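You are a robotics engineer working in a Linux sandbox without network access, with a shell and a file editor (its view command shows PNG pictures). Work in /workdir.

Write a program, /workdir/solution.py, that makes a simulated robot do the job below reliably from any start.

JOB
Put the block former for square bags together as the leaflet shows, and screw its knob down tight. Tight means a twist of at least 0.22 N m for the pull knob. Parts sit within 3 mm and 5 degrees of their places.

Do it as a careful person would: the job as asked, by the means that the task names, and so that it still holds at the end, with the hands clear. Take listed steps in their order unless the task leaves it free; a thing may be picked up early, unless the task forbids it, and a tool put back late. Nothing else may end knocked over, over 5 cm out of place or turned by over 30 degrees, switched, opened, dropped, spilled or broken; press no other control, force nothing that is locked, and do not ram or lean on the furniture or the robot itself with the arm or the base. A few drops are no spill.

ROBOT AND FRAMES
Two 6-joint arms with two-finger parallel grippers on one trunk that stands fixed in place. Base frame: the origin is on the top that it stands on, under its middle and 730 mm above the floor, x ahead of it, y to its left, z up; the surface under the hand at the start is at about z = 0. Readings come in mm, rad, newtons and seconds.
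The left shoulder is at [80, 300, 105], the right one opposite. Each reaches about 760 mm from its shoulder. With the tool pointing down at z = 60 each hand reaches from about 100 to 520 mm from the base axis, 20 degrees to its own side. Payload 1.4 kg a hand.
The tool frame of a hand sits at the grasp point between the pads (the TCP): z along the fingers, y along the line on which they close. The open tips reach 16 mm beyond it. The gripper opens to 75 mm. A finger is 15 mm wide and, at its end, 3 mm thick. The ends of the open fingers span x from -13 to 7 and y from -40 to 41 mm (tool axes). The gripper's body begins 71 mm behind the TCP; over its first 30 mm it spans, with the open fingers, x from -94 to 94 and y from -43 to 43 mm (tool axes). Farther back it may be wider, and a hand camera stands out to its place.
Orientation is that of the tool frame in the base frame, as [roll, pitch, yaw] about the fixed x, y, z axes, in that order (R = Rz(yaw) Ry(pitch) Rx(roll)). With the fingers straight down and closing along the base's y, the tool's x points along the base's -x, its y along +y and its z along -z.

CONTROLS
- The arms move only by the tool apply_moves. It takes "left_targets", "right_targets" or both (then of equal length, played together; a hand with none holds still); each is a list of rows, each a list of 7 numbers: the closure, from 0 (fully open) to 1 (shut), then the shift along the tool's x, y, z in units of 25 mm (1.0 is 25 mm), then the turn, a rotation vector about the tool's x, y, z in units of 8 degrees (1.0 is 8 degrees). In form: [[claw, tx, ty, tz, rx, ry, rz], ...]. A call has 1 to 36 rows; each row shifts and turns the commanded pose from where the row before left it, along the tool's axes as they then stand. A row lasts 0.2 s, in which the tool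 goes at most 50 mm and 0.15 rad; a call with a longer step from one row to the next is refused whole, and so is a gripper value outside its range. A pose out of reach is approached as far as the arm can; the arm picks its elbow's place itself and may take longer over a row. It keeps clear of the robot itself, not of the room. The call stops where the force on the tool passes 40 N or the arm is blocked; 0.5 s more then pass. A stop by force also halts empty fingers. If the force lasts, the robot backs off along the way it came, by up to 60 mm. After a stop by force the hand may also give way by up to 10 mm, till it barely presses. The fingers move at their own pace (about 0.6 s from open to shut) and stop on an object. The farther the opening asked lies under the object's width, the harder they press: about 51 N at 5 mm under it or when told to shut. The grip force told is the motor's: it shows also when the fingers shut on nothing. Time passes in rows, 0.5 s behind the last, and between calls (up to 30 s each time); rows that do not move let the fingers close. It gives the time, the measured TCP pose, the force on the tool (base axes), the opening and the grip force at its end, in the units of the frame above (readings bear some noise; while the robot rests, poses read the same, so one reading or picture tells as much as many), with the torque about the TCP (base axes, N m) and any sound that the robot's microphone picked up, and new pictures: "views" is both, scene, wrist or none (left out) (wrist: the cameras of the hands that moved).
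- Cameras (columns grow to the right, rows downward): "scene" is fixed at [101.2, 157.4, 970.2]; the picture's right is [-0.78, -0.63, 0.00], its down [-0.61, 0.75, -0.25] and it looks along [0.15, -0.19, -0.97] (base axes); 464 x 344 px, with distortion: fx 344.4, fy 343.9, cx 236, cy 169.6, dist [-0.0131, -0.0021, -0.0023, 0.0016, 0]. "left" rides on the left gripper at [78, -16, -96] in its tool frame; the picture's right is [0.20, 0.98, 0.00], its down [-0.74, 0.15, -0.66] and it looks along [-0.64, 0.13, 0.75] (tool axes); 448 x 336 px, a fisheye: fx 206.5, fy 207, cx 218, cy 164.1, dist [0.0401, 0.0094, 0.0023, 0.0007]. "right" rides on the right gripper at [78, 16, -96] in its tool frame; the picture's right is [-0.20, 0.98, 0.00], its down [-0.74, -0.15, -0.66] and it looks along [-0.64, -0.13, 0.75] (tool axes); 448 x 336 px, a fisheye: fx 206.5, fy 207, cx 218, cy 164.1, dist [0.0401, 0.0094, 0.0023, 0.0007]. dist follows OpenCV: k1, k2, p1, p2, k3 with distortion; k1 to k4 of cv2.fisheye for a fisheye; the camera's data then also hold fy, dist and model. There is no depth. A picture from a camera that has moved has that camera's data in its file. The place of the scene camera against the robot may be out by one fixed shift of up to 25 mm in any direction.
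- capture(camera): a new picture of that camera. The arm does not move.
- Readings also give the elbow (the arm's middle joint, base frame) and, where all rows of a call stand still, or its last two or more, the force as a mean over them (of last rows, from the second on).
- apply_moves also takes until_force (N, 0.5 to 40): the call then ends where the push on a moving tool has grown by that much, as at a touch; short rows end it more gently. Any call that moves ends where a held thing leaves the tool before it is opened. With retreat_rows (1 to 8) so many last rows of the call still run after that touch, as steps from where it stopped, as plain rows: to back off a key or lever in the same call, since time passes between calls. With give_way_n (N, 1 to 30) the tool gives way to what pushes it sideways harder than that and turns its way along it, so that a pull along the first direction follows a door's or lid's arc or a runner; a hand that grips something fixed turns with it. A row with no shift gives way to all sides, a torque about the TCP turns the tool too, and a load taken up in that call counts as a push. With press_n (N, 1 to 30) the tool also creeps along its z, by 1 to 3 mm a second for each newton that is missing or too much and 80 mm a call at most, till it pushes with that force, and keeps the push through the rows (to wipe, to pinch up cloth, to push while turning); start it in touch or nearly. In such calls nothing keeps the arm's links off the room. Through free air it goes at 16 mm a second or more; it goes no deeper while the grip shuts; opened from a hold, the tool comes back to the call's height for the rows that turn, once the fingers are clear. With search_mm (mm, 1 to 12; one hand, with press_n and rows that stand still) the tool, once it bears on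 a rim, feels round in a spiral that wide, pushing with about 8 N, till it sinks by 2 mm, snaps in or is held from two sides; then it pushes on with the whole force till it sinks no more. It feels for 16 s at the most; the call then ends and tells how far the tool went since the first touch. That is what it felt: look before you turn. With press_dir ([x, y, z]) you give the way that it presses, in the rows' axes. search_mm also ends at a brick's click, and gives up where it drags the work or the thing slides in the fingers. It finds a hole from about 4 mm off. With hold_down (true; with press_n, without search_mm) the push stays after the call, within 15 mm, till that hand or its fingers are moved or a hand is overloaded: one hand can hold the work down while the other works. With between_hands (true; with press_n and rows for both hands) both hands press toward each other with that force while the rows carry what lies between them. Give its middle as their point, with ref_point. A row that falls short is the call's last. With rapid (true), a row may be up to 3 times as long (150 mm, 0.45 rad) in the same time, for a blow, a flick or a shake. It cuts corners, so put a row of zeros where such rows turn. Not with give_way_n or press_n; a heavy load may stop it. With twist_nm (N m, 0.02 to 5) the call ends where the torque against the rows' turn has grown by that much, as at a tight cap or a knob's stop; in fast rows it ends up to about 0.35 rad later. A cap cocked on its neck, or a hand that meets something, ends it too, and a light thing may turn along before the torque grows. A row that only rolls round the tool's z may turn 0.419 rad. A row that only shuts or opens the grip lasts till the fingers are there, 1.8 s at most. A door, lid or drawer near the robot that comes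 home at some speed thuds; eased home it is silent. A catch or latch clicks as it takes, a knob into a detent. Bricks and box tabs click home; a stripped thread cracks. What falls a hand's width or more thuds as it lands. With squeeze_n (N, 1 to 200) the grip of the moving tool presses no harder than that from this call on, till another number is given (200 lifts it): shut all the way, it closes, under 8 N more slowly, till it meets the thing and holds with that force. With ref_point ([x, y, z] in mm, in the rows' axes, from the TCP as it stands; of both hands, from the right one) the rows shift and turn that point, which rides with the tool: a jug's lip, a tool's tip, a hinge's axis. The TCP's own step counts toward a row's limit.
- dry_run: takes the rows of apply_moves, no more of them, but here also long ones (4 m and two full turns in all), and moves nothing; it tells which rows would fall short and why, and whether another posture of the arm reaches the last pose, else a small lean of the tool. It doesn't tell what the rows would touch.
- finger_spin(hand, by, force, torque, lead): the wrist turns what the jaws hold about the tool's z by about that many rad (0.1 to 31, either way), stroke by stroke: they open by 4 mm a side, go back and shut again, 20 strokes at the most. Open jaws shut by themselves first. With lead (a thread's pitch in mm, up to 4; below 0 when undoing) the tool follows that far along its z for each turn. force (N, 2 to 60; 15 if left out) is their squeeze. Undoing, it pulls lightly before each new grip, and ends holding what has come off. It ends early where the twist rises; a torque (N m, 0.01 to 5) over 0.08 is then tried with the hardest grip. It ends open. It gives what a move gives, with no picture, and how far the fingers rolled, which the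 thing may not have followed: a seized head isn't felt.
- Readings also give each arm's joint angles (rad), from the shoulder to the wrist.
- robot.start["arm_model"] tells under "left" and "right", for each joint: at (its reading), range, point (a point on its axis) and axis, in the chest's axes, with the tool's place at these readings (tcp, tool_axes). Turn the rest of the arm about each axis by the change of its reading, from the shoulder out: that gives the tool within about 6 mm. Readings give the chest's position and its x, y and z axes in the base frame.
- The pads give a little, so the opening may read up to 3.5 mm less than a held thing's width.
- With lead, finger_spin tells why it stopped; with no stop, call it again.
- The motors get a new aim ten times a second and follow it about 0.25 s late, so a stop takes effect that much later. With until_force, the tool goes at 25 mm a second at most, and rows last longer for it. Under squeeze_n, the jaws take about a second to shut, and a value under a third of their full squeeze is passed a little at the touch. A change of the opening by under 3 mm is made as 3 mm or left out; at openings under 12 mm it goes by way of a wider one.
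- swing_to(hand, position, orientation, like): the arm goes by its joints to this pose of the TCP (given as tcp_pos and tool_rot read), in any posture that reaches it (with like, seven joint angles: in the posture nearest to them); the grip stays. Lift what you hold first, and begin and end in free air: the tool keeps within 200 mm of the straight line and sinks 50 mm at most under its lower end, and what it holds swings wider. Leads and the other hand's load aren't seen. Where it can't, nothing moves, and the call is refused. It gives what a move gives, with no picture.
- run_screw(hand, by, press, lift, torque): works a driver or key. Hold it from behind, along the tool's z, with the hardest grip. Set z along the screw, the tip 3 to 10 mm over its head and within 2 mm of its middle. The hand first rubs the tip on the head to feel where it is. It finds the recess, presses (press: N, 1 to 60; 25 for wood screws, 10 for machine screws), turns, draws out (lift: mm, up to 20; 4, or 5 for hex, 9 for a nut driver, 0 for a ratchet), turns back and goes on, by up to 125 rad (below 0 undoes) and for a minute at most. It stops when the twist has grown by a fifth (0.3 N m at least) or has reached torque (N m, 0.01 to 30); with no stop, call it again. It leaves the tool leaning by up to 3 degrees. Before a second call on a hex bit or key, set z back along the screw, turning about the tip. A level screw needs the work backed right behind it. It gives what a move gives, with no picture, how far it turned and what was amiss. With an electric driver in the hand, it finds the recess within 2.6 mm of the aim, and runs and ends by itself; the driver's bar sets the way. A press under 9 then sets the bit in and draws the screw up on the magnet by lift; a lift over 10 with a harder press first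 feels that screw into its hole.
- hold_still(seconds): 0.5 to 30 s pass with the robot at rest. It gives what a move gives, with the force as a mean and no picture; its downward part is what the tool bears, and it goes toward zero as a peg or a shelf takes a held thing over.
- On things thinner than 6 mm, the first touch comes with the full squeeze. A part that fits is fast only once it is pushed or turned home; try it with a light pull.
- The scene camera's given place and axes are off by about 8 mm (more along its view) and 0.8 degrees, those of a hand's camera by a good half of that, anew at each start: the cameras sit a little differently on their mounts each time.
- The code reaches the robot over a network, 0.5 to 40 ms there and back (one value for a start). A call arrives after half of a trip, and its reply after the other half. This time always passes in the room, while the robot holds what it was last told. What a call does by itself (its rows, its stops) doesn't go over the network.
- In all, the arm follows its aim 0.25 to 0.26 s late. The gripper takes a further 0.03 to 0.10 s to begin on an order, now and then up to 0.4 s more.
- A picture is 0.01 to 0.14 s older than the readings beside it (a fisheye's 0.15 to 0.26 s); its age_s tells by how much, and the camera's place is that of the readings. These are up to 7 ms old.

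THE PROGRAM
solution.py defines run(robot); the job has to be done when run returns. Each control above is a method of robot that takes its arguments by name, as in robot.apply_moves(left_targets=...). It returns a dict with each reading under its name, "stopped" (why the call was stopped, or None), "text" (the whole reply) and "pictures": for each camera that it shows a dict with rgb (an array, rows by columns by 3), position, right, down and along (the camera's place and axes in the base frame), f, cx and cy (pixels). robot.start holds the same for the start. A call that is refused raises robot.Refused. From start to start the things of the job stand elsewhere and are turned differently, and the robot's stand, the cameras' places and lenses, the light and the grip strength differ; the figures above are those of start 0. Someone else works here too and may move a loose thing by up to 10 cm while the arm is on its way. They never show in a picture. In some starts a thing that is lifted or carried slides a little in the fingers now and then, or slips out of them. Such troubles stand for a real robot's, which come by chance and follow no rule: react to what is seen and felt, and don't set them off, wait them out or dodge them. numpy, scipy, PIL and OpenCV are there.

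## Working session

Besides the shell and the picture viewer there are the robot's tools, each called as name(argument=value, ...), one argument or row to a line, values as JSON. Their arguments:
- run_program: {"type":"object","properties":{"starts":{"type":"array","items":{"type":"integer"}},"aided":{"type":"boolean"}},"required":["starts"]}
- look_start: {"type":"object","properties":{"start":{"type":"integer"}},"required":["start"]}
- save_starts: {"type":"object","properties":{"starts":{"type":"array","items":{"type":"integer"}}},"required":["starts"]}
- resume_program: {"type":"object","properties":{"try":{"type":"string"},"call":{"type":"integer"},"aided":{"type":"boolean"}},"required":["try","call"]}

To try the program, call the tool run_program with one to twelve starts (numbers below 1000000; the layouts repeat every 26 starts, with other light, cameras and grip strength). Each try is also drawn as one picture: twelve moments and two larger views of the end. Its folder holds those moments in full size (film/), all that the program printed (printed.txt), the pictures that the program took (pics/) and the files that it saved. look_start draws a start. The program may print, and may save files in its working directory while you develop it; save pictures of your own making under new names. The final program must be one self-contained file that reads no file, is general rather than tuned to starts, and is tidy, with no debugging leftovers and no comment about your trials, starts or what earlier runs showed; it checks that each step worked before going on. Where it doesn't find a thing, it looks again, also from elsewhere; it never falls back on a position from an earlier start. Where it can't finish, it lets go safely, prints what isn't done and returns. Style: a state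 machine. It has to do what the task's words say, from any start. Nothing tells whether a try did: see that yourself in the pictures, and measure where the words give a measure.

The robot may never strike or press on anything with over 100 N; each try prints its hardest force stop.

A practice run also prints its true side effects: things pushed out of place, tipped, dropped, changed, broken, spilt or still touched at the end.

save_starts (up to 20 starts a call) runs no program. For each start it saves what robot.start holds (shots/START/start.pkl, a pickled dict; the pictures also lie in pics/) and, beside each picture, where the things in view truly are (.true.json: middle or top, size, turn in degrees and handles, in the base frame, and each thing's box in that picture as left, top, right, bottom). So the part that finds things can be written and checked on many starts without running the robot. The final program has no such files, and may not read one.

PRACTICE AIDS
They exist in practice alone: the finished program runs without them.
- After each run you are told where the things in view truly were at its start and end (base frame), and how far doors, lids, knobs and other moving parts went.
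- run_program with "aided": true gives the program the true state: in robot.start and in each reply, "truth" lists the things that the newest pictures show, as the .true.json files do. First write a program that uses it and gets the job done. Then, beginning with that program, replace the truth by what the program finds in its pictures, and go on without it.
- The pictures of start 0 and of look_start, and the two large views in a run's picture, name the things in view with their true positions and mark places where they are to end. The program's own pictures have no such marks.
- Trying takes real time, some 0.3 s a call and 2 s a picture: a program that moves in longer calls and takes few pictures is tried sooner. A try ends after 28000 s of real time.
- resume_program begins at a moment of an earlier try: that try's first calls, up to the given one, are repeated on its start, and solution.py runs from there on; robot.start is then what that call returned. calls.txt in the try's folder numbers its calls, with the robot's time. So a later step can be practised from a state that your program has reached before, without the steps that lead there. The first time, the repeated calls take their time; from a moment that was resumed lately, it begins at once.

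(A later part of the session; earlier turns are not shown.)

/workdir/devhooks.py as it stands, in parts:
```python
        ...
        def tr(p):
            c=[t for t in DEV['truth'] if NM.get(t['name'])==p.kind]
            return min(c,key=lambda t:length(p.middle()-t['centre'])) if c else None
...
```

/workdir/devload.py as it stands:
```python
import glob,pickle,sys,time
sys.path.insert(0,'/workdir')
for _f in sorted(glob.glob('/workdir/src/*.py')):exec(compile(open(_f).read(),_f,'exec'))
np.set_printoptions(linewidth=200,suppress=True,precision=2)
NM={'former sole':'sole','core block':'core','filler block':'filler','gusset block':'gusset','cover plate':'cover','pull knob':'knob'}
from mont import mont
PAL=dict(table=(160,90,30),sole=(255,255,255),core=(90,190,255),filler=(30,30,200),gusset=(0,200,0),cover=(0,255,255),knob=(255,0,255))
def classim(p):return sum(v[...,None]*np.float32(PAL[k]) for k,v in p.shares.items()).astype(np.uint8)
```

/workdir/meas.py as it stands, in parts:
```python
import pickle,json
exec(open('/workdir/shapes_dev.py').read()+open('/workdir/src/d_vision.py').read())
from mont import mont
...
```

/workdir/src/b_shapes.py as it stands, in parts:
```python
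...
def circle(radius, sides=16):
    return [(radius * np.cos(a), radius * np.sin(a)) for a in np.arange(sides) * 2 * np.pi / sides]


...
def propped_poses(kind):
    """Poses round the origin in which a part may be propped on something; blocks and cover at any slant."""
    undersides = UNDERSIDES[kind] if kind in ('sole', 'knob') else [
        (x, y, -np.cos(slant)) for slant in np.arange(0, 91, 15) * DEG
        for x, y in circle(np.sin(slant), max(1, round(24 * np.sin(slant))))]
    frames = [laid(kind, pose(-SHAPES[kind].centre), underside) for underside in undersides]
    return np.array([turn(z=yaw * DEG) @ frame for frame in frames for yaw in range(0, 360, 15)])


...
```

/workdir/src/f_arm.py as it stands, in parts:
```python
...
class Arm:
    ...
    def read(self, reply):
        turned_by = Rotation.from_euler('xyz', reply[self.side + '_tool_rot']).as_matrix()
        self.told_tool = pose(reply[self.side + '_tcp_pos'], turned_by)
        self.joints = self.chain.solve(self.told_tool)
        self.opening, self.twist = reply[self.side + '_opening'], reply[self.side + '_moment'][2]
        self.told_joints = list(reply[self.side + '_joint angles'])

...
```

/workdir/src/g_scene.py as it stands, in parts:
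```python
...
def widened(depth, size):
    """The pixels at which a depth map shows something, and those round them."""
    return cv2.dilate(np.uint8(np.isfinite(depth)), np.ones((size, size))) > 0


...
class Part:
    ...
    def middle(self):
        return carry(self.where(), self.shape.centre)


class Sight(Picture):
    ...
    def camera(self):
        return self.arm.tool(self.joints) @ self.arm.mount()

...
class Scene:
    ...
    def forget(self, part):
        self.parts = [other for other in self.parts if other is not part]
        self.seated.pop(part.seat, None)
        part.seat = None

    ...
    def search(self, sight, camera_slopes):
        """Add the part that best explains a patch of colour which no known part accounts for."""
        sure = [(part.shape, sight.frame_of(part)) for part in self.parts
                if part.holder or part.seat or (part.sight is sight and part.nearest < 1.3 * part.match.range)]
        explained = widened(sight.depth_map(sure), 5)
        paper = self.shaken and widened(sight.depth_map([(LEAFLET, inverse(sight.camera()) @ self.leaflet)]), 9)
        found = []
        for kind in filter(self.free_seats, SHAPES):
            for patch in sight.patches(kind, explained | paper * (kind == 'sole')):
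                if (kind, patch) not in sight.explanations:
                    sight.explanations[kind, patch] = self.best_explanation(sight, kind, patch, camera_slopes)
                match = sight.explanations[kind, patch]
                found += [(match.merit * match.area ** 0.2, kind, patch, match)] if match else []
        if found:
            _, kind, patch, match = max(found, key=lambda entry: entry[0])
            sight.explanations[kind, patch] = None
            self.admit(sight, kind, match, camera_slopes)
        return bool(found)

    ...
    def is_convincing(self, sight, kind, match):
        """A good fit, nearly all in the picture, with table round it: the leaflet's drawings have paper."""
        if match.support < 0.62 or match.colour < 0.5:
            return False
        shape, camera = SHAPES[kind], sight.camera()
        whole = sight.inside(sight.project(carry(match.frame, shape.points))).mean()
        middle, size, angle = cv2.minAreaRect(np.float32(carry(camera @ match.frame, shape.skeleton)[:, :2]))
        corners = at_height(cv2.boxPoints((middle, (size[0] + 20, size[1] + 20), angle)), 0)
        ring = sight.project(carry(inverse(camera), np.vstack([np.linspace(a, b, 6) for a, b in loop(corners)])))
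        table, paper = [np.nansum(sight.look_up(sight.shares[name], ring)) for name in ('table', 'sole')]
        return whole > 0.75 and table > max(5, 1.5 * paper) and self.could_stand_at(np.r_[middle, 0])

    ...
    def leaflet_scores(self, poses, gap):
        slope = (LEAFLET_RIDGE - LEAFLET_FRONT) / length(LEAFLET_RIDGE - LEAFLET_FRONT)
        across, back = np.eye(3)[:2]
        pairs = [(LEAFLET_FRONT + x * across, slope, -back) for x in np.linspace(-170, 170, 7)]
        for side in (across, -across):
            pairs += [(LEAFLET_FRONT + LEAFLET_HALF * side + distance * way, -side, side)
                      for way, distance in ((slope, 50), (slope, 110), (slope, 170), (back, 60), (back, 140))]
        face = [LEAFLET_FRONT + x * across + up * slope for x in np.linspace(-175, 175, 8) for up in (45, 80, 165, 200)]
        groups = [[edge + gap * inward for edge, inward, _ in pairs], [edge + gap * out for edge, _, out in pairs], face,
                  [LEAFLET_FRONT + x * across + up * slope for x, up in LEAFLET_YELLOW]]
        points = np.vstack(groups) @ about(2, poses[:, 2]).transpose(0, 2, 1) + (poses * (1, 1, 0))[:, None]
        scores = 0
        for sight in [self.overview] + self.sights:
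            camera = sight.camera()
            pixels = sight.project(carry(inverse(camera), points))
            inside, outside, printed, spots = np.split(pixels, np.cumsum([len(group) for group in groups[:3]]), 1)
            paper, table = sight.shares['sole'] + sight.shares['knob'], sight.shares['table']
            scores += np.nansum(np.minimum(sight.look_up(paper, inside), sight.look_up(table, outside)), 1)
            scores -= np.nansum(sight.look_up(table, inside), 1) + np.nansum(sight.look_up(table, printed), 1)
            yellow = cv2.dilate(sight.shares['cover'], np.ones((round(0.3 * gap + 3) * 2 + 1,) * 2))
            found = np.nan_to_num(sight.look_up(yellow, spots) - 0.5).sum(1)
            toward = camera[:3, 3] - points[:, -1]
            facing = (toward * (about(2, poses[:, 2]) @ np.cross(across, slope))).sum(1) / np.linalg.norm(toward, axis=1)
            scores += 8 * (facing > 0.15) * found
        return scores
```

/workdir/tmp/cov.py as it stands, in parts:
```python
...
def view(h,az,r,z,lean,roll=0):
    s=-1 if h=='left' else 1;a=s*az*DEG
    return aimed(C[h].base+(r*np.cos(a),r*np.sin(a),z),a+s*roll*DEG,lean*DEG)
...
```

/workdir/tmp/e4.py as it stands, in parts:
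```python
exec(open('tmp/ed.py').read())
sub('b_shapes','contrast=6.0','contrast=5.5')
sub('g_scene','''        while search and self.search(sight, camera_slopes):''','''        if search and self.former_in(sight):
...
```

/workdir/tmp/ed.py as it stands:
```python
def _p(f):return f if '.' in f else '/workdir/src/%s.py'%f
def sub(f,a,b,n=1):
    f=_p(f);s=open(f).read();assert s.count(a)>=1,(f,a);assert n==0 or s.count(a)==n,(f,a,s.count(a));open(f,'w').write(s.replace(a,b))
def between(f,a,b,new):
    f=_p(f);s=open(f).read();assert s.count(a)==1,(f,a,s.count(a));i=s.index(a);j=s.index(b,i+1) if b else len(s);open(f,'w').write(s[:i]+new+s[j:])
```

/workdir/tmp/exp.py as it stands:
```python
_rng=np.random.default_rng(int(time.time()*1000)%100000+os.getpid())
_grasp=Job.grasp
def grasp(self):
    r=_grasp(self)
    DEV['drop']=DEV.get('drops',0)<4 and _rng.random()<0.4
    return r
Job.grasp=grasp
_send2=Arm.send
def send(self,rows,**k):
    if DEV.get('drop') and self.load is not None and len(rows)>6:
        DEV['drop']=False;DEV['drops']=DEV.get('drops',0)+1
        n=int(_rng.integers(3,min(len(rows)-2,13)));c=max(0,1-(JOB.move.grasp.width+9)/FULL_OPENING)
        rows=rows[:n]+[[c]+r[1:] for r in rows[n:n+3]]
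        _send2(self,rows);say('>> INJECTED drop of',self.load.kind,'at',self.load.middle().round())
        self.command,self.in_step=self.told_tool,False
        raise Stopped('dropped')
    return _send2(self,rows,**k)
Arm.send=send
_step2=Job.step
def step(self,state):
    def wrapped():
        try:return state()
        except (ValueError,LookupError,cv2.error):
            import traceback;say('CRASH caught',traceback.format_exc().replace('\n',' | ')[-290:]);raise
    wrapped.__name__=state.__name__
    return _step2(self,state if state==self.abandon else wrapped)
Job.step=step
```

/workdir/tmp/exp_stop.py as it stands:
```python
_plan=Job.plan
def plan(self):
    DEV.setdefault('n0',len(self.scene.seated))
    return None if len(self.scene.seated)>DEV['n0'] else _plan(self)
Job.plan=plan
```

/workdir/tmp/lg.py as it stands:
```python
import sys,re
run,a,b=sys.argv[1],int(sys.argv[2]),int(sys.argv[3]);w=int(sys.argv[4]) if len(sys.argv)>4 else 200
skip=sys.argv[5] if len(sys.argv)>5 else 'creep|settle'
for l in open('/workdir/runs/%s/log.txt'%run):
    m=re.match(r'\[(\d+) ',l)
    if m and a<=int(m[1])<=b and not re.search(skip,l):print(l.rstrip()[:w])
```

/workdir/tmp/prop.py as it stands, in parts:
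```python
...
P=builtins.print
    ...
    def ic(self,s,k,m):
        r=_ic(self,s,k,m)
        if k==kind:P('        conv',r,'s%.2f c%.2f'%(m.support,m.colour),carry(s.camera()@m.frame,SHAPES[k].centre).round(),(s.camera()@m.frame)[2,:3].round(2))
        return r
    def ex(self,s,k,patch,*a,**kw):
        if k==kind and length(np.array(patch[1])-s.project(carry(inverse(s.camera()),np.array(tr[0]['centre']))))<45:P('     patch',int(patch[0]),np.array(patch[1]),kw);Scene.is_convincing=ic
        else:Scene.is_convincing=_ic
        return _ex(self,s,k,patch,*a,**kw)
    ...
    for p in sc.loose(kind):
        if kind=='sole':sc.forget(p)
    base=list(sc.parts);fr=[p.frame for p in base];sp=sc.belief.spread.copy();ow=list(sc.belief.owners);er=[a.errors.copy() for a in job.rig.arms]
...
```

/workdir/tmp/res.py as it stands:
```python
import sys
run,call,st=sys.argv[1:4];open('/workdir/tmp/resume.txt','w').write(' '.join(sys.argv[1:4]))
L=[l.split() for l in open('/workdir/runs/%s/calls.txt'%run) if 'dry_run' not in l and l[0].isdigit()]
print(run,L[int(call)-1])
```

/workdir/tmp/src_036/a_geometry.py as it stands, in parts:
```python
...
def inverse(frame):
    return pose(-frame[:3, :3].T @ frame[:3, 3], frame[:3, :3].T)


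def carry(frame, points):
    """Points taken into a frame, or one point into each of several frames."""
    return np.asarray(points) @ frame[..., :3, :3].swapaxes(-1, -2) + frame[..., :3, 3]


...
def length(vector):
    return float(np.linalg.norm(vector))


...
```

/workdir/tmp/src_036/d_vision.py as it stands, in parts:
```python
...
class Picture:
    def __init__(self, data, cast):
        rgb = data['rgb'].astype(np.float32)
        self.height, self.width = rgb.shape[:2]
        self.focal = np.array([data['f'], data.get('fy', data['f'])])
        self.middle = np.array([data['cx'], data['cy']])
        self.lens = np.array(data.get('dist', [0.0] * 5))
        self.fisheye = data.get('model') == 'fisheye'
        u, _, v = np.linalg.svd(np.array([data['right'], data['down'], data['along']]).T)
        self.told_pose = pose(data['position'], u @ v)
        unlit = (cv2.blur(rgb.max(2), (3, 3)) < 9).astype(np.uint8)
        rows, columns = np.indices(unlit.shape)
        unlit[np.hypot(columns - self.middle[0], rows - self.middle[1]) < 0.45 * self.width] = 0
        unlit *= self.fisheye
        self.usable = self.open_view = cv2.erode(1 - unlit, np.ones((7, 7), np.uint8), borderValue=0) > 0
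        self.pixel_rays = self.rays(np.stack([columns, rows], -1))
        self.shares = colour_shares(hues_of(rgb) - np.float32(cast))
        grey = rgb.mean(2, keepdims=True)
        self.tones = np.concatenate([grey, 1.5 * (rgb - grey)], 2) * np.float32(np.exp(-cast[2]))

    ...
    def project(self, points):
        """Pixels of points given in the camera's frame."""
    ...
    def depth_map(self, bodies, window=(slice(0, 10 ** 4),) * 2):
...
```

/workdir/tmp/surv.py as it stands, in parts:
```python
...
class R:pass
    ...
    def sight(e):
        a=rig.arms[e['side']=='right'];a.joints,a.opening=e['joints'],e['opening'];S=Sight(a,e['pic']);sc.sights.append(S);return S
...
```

```bash
cd /workdir && python3 - <<'E'
exec(open('tmp/ed.py').read())
sub('tmp/prop.py',"        return r\n","""        if k==kind and hasattr(m,'view'):
            im=cv2.resize(np.ascontiguousarray(d['pic']['rgb'][...,::-1]),None,fx=2,fy=2,interpolation=cv2.INTER_CUBIC);im=np.clip(im*(140/np.median(im)),0,255).astype(np.uint8)
            for x in m.view.pixels:cv2.circle(im,tuple(int(c*2+.5) for c in x),1,(0,0,255),-1)
            x=(s.project(carry(inverse(s.camera()),np.array(tr[0]['centre'])))*2).astype(int);IM.append(np.pad(im,((130,130),(130,130),(0,0)))[x[1]+30:x[1]+230,x[0]:x[0]+260])
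            cv2.imwrite('tmp/p_%s.png'%sys.argv[1],np.vstack([np.hstack((IM+[0*IM[0]]*5)[i:i+5]) for i in range(0,len(IM),5)]))
        return r
""")
sub('tmp/prop.py',"cases={","IM=[]\ncases={")
E
(OMP_NUM_THREADS=1 python3 tmp/prop.py c 6 v > tmp/o1.txt 2>&1 &  OMP_NUM_THREADS=1 python3 tmp/prop.py d 6 v > tmp/o2.txt 2>&1; wait); cat tmp/o1.txt | head -40; python3 -c "
import cv2,numpy as np,os
cv2.imwrite('tmp/m.png',np.vstack([cv2.imread(f) for f in ('tmp/p_d.png','tmp/p_c.png') if os.path.exists(f)]))"
```

```text
041_start137 257 56
     patch 272 [172.  71.] {}
     patch 272 [172.  71.] {}
     patch 272 [172.  71.] {}
     patch 272 [172.  71.] {}
     patch 272 [172.  71.] {'propped': True}
     patch 267 [197.  77.] {}
     patch 267 [197.  77.] {}
     patch 267 [197.  77.] {}
     patch 267 [197.  77.] {}
     patch 267 [197.  77.] {'propped': True}
  57 0 range 310 px [180.  71.] [] 1.2s
     patch 2293 [202.  68.] {}
        conv False s0.26 c0.28 [284.  42.  50.] [ 0. -0.  1.]
     patch 2293 [202.  68.] {}
        conv False s0.37 c0.53 [321.  63.  25.] [ 0. -1. -0.]
     patch 2293 [202.  68.] {}
        conv False s0.37 c0.47 [317.  65.  16.] [-1.  0. -0.]
     patch 2293 [202.  68.] {}
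        conv False s0.23 c0.54 [327.  63.  16.] [1. 0. 0.]
  58 0 range 223 px [181.  59.] [] 1.6s
     patch 2368 [247.  79.] {}
        conv False s0.25 c0.50 [252.  43.  50.] [0. 0. 1.]
     patch 2368 [247.  79.] {}
        conv False s0.42 c0.80 [312.  64.  25.] [-0. -1. -0.]
     patch 2368 [247.  79.] {}
        conv False s0.35 c0.76 [286. 110.  16.] [-1. -0. -0.]
     patch 2368 [247.  79.] {}
        conv False s0.36 c0.76 [292. 109.  16.] [ 1. -0. -0.]
  59 0 range 278 px [236.  69.] [] 4.9s
     patch 1505 [189.  90.] {}
        conv False s0.28 c0.05 [271.  20.  50.] [ 0. -0.  1.]
     patch 1505 [189.  90.] {}
        conv False s0.42 c0.83 [293. -27.  25.] [-0. -1. -0.]
     patch 1505 [189.  90.] {}
        conv False s0.33 c0.72 [295. -32.  16.] [-1. -0.  0.]
     patch 1505 [189.  90.] {}
        conv False s0.38 c0.77 [291. -46.  16.] [ 1. -0. -0.]
  60 0 range 332 px [197.  91.] [] 7.1s
     patch 1269 [252. 118.] {}
```

View /workdir/tmp/m.png

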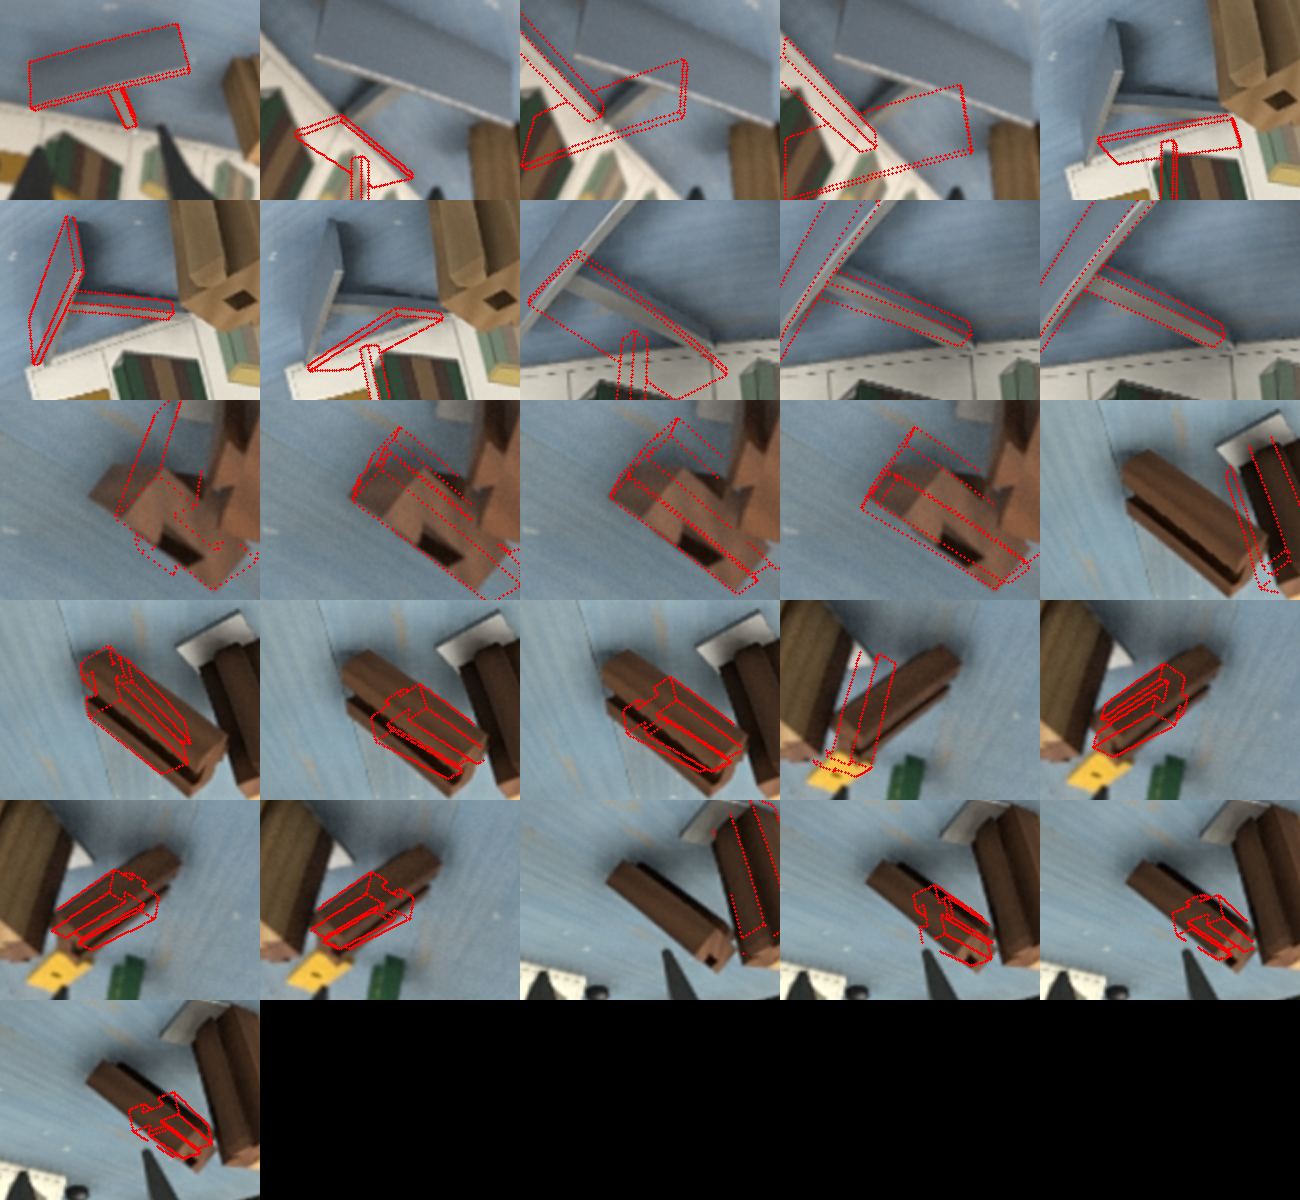

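```bash
cd /workdir && python3 - <<'E'
exec(open('tmp/ed.py').read())
sub('g_scene',"""        paper = self.shaken and widened(sight.depth_map([(LEAFLET, inverse(sight.camera()) @ self.leaflet)]), 9)
""","""        if self.shaken:
            leaflet = widened(sight.depth_map([(LEAFLET, inverse(sight.camera()) @ self.leaflet)]), 9)
            sight.shares['sole'] = sight.shares['paper'] * ~leaflet
""")
sub('g_scene',"explained | paper * (kind == 'sole')","explained")
sub('g_scene',"for name in ('table', 'sole')]","for name in ('table', 'paper')]")
sub('g_scene',"sight.shares['sole'] + sight.shares['knob']","sight.shares['paper'] + sight.shares['knob']")
sub('d_vision',"""        grey = rgb.mean(2, keepdims=True)
""","""        self.shares['paper'] = self.shares['sole']
        grey = rgb.mean(2, keepdims=True)
""")
sub('b_shapes',"for frame in frames for yaw in range(0, 360, 15)])","for frame in frames for yaw in range(0, 360, 3 if kind == 'sole' else 15)])")
sub('tmp/prop.py',"        if kind=='sole':sc.forget(p)","        if kind=='sole' or length(p.middle()[:2]-(329,65))<10:sc.forget(p)")
sub('tmp/prop.py',"if k==kind and hasattr(m,'view'):","if k==kind and hasattr(m,'view') and m.propped:")
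sub('tmp/prop.py',"        if k==kind:P(","        if k==kind and m.propped:P(")
sub('tmp/prop.py',"<45:P('     patch',int(patch[0]),np.array(patch[1]),kw);","<45:")
E
(OMP_NUM_THREADS=1 python3 tmp/prop.py c 6 v > tmp/o1.txt 2>&1 &  OMP_NUM_THREADS=1 python3 tmp/prop.py de 6 v > tmp/o2.txt 2>&1; wait); cat tmp/o1.txt tmp/o2.txt | head -50; python3 -c "
import cv2,numpy as np,os
cv2.imwrite('tmp/m.png',np.vstack([cv2.imread(f) for f in ('tmp/p_de.png','tmp/p_c.png') if os.path.exists(f)]))"
```

```text
041_start137 257 56
  57 0 range 310 px [180.  71.] [] 1.1s
        conv False s0.82 c0.88 [309.  42.  49.] [-0.58  0.    0.81]
  58 0 range 223 px [181.  59.] [] 17.5s
        conv True s0.87 c0.89 [308.  41.  49.] [-0.59  0.01  0.81]
  59 0 range 278 px [236.  69.] ['True s0.87 c0.89 r282 [-12.  11.   9.] up[-0.59  0.01  0.81]'] 19.8s
        conv True s0.81 c0.93 [308.  41.  49.] [-0.58  0.    0.82]
  60 0 range 332 px [197.  91.] ['True s0.81 c0.93 r316 [-12.  11.   9.] up[-0.58  0.    0.82]'] 21.5s
        conv True s0.84 c0.84 [240.  41.  57.] [ 0.02 -0.    1.  ]
  61 0 range 318 px [240. 112.] [] 20.7s
041_start127 59 15
  16 98 range 414 px [227. 119.] [] 6.8s
        conv False s0.34 c0.36 [518.  28.   7.] [ 0.04 -0.97 -0.25]
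  17 98 range 312 px [158.  98.] [] 8.0s
        conv False s0.78 c0.45 [518.  17.  15.] [ 0.01 -0.99 -0.14]
  18 98 range 359 px [278.  82.] [] 6.5s
  19 98 range 329 px [266.  98.] [] 3.0s
        conv True s0.75 c0.63 [516.  20.  17.] [ 0.01 -0.99 -0.14]
  20 98 range 241 px [237.  87.] ['True s0.75 c0.63 r256 [ 3. -7.  0.] up[ 0.01 -0.99 -0.14]'] 13.9s
041_start130 61 14
        conv True s0.78 c0.72 [525.  17.  13.] [ 0.01 -1.   -0.05]
  15 92 range 293 px [253. 102.] ['True s0.78 c0.72 r316 [ 10.  -1. -10.] up[ 0.01 -1.   -0.05]'] 29.0s
  16 92 range 392 px [202.  97.] [] 9.2s
  17 92 range 365 px [188.  89.] [] 4.8s
  18 92 range 315 px [204.  96.] [] 4.4s
  19 92 range 320 px [245.  93.] [] 7.0s
```

View /workdir/tmp/m.png

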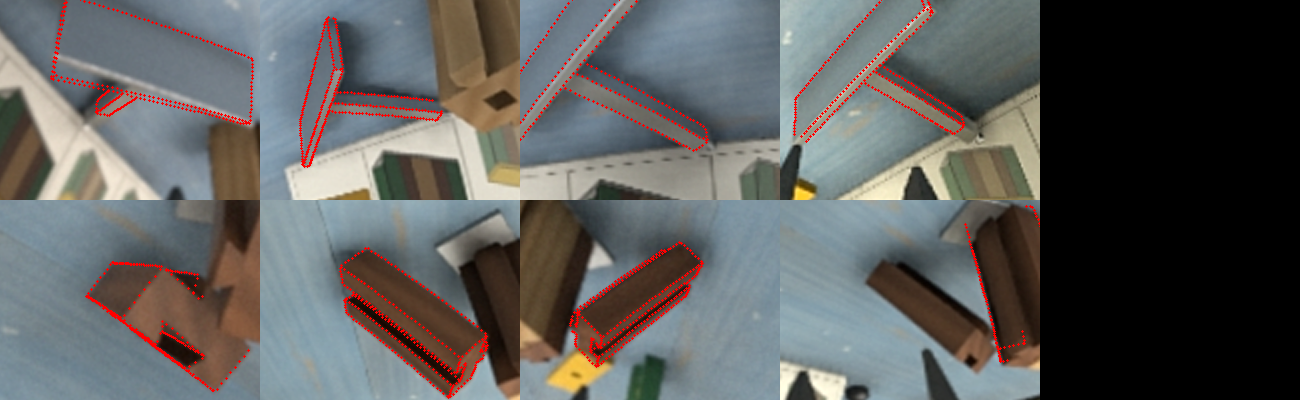

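```bash
cd /workdir && cp tmp/exp_stop.py tmp/exp.py; ls runs/041_start127 | grep job_ | sed -n 7,12p;  python3 tmp/res.py 041_start137 267 seek
```

```text
job_059_008_review.pkl
job_068_009_plan.pkl
job_068_010_seek.pkl
job_106_011_plan.pkl
job_106_012_seek.pkl
job_142_013_plan.pkl
041_start137 ['274', '536.5', 's', 'apply_moves']
```

resume_program(
  try="041_start137",
  call=274,
  aided=true,
)

```text
start 137: the program ran to its end; ended at 806 s after 119 calls; force stops 0; side effects: none; picture: runs/042_start137/film.png
truly, at the start (base frame, mm): former sole middle [468.0, -24.0, 63.0], turned -80.0 degrees; core block middle [208.0, 310.0, 50.0], turned 36.0 degrees; filler block middle [278.0, 200.0, 50.0], turned -82.0 degrees; gusset block middle [331.0, -170.0, 50.0], turned 162.0 degrees; filler block middle [297.0, -75.0, 50.0], turned 6.0 degrees; gusset block middle [167.0, -16.0, 50.0], turned 28.0 degrees; cover plate middle [236.0, -224.0, 6.0], turned 64.0 degrees; pull knob middle [350.0, 60.0, 18.0], turned 111.0 degrees; banded white bag stack middle [660.0, 510.0, 19.0], turned 2.0 degrees; leaflet middle [636.0, -9.0, 133.0], turned -88.0 degrees
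truly, at the end (base frame, mm):
```

```bash
cd /workdir && python3 tmp/sm.py 042; python3 tmp/res.py 041_start127 68 seek
```

```text
== 042_start137 seek 273:rFIL~ 
   277 approach: the filler is not seen where it should be 282:lFIL~ 
   286 approach: the filler is not seen where it should be 291:rFIL~ 316:rFIL miss 
   384 Not done: the first gusset is not in place; the second gusset is not in place; the cover is not in place; the knob is not in pl (real 638 s cpu 76, 0 strokes)
041_start127 ['69', '151.9', 's', 'apply_moves']
```

```bash
cd /workdir && python3 tmp/lg.py 042_start137 267 316 190 'creep|settle|STATE' | head -22
```

```text
[270 t546] look 61 r gus s0.82 c0.99 u6, gus s0.92 c0.93 u2, fil= s0.86 c0.94 u1, cor= s0.94 c0.95 u0, sol= s0.71 c0.46 u1
[273 t573] look 62 l cor= s0.86 c0.89 u1, sol= s0.81 c0.82 u2, fil= s0.61 c0.33 u1, NEW fil[309, 39, 48] up[-0.6, 0.0, 0.8] s0.82 c0.84 r387
[273 t573] >> the right hand takes the filler to a free spot
[277 t602] look 63 r cor= s0.92 c0.94 u2, sol= s0.77 c0.76 u1, fil= s0.81 c0.79 u2, gus s0.91 c0.95 u1
[277 t602] >> approach: the filler is not seen where it should be
[282 t611] look 64 r fil= s0.85 c0.91 u0, cor= s0.94 c0.94 u1, sol= s0.76 c0.81 u2
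[282 t611] >> the left hand takes the filler to a free spot
[286 t631] look 65 l cor= s0.90 c0.94 u1, fil= s0.78 c0.86 u5, sol= s0.76 c0.92 u8
[286 t631] >> approach: the filler is not seen where it should be
[291 t640] look 66 l cor= s0.78 c0.85 u1, sol= s0.75 c0.86 u3, fil s0.78 c0.93 u6, fil= s0.82 c0.78 u2
[291 t640] >> the right hand takes the filler to a free spot
[295 t660] look 67 r fil s0.76 c0.93 u3, fil= s0.80 c0.77 u1, cor= s0.93 c0.86 u1, sol= s0.70 c0.82 u2
[298 t668] look 68 r fil s0.77 c0.93 u2, fil= s0.76 c0.75 u1, cor= s0.91 c0.83 u0, sol= s0.59 c0.81 u1
[306 t678] look 69 r fil* s0.81 c0.93 u6, fil= s0.68 c0.49 u11, cor= s0.87 c0.65 u3, sol= FAIL s0.43 c0.75 u2
[308 t684] look 70 r fil* s0.90 c0.95 u0, fil= s0.65 c0.75 u18, cor= FAIL s0.21 c0.23 u1, sol= FAIL s0.22 c-1.01 u0
[316 t694] look 71 r fil= FAIL s0.75 c0.93 u49, cor= s0.60 c0.77 u1, fil s0.93 c0.96 u5, sol= FAIL s0.15 c-0.93 u1
[316 t694]   MISFIT ccor[0.4, 0.3, 2.3] ffil[1.0, 0.2, 3.0] | TRUE
[316 t694] >> the right hand takes the filler to its seat
```

resume_program(
  try="041_start127",
  call=69,
  aided=true,
)

```text
start 127: the program ran to its end; ended at 2998 s after 1443 calls; force stops 0; side effects: none; picture: runs/043_start127/film.png
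truly, at the start (base frame, mm): former sole middle [457.0, -149.0, 63.0], turned 110.0 degrees; core block middle [449.0, 142.0, 50.0], turned -168.0 degrees; filler block middle [172.0, 187.0, 50.0], turned -126.0 degrees; gusset block middle [368.0, 210.0, 50.0], turned 119.0 degrees; filler block middle [212.0, -174.0, 50.0], turned -119.0 degrees; gusset block middle [357.0, -226.0, 50.0], turned -102.0 degrees; cover plate middle [283.0, -343.0, 6.0], turned -147.0 degrees; pull knob middle [207.0, 126.0, 18.0], turned -90.0 degrees; leaflet middle [660.0, 56.0, 133.0], turned -93.0 degrees; banded white bag stack middle [660.0, 510.0, 19.0], turned 2.0 degrees
truly, at the end (base frame, mm): former sole middle [471.0, -183.0, 15.0], turned 68.0 degrees; core block middle [316.0, 314.0, 29.0], turned -179.0 degrees; filler block middle [172.0, 187.0, 50.0], turned -126.0 degrees; gusset block middle [368.0, 210.0, 50.0], turned 119.0 degrees; filler block middle [212.0, -174.0, 50.0], turned -119.0 degrees; gusset block middle [311.0, -171.0, 50.0], turned -89.0 degrees; cover plate middle [283.0, -343.0, 6.0], turned -147.0 degrees; pull knob middle [207.0, 126.0, 18.0], turned -90.0 degrees
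```

```bash
cd /workdir && python3 tmp/sm.py 043 | cut -c1-200 | head -50; python3 tmp/lg.py 043_start127 0 150 170 'settle|STATE' | head -36
```

```text
== 043_start127 seek 70:lCOR~ SLIP 
   92 the right hand shoves the sole into the open 117:lCOR~ 
   141 the left hand shoves the sole into the open 
   167 the left hand shoves the sole into the open 
   191 the left hand shoves the sole into the open 
   217 the right hand shoves the sole into the open 
   241 the left hand shoves the sole into the open seek seek seek 
   350 the left hand shoves the sole into the open 370:rGUS~ 
   394 the right hand shoves the sole into the open 
   417 the right hand shoves the sole into the open 
   438 the right hand shoves the sole into the open 457:rGUS~ 481:rGUS~ 505:rGUS~ 529:rGUS~ 553:rGUS~ 577:rGUS~ 601:rGUS~ 625:rGUS~ 649:rGUS~ 673:rGUS~ 697:rGUS~ 721:rGUS~ 745:rGUS~ 769:rGUS~ 793:rGUS
   1466 Not done: the sole is not in place; the core is not in place; the first filler is not in place; the second filler is not in pla (real 2789 s cpu 959, 0 strokes)
[70 t155] look 20 l cor s0.90 c0.92 u8, NEW sol[517, 20, 17] up[0.0, -1.0, -0.1] s0.77 c0.68 r256
[70 t155] >> the left hand takes the core to a free spot
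[73 t174] look 21 l gus s0.88 c0.95 u2, cor s0.87 c0.91 u2
[75 t183]   creep True 2 0.3,-1.8,2.2 0.3,-0.5,1.7
[76 t184] look 22 l gus s0.88 c0.92 u1, cor s0.88 c0.91 u1, sol s0.78 c0.66 u0
[80 t189]   creep True 4 1.1,1.4,0.2 -0.1,-1.7,-0.4 -0.5,-0,2 -1.6,-1.7,-2
[83 t193]   creep True 2 -2.2,0.8,-4.2 0.7,-0.3,-0.7
[84 t194] look 23 l cor* s0.87 c0.88 u1, gus s0.88 c0.92 u2, sol s0.79 c0.72 u2
[85 t197] REPLY apply_moves stopped in row 6 (left hand): the held thing left the tool; the commanded pose is now the measured one []
[85 t197] >> set_down: the left arm stopped: stopped in row 6 (left hand): the held thing left the tool; the commanded pose is now the measured one
[87 t199] >> the core has slipped out of the hand
[92 t207]   FORGET core [424.  60.  50.] None
[92 t207] look 24 l cor FAIL s0.13 c-0.78 u27, NEW cor[518, 95, 30] up[-1.0, -0.2, 0.0] s0.90 c0.90 r229
[92 t207]   FORGET core [424.  60.  50.] None
[92 t207] >> the right hand shoves the sole into the open
[96 t246]   FORGET sole [516.  20.  17.] None
[96 t246] look 25 r sol FAIL s0.54 c-0.38 u7
[101 t254]   creep True 5 -0.3,0.4,0.1 -1.2,0.9,-1 -0.4,1.2,-0.3 -0.5,0.6,-0.5 0.5,0.5,-0.2
[107 t261]   creep True 6 0.2,-1.6,-1.1 2.8,-4.2,0.9 1.5,-2.7,1 3.7,-1.6,1 -0,0.6,0.9 1.8,-1.7,1.2
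[110 t267]   creep True 3 -0.7,0.2,-7.5 -1.5,1.7,-6.1 -1.8,3.7,-2.9
[112 t270] look 26 r
[114 t283] look 27 r
[117 t303]   FORGET core [518.  94.  30.] None
[117 t303] look 28 l NEW cor[512, 108, 29] up[-1.0, -0.3, 0.0] s0.84 c0.93 r269, NEW sol[510, 43, 15] up[0.0, -1.0, -0.2] s0.77 c0.70 r315
[117 t303]   FORGET sole [518.  64.  15.] None
[117 t303] >> the left hand takes the core to a free spot
[120 t337] look 29 l cor s0.88 c0.94 u4, sol s0.89 c0.88 u1
[122 t346]   creep True 2 0.6,0.4,2.4 -0.7,0.2,1.5
[123 t346] look 30 l cor s0.87 c0.94 u18, sol s0.89 c0.91 u1
[127 t351]   creep True 4 -0.2,0.1,1.5 0.3,-0.4,-1.1 -0.5,0.2,-0.4 1.4,1.4,2.8
[130 t356]   creep True 2 0.4,0.3,-0.6 0.4,0.1,-1
[131 t356] look 31 l cor* s0.84 c0.88 u1, sol s0.89 c0.88 u5
[133 t364] look 32 l cor* s0.88 c0.90 u0, fil s0.94 c0.78 u3
[136 t368]   creep True 3 -5.4,2,-4.4 -2.8,0.8,-1.3 -0.8,1.2,0.1
[137 t369]   creep True 1 3.5,1.8,4.7
[141 t374] look 33 l cor s0.89 c0.94 u2
```

```bash
cd /workdir && ls && wc -l src/*.py && cat tmp/exp.py | head -30 && ls runs | tail -8
```

```text
__pycache__
cam.py
dev.py
devhooks.py
devload.py
kin.py
kinfit.py
kinfit2.py
meas.py
meas2.py
mont.py
pics
runs
shapes_dev.py
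shots
solution.py
src
start0
t_kin.py
tmp
tri.py
    91 src/a_geometry.py
   273 src/b_shapes.py
    97 src/c_kinematics.py
   228 src/d_vision.py
    39 src/e_belief.py
   253 src/f_arm.py
   548 src/g_scene.py
   107 src/h_room.py
   289 src/i_planner.py
   586 src/j_job.py
  2511 total
_plan=Job.plan
def plan(self):
    DEV.setdefault('n0',len(self.scene.seated))
    return None if len(self.scene.seated)>DEV['n0'] else _plan(self)
Job.plan=plan
041_start132
041_start133
041_start134
041_start135
041_start136
041_start137
042_start137
043_start127
```

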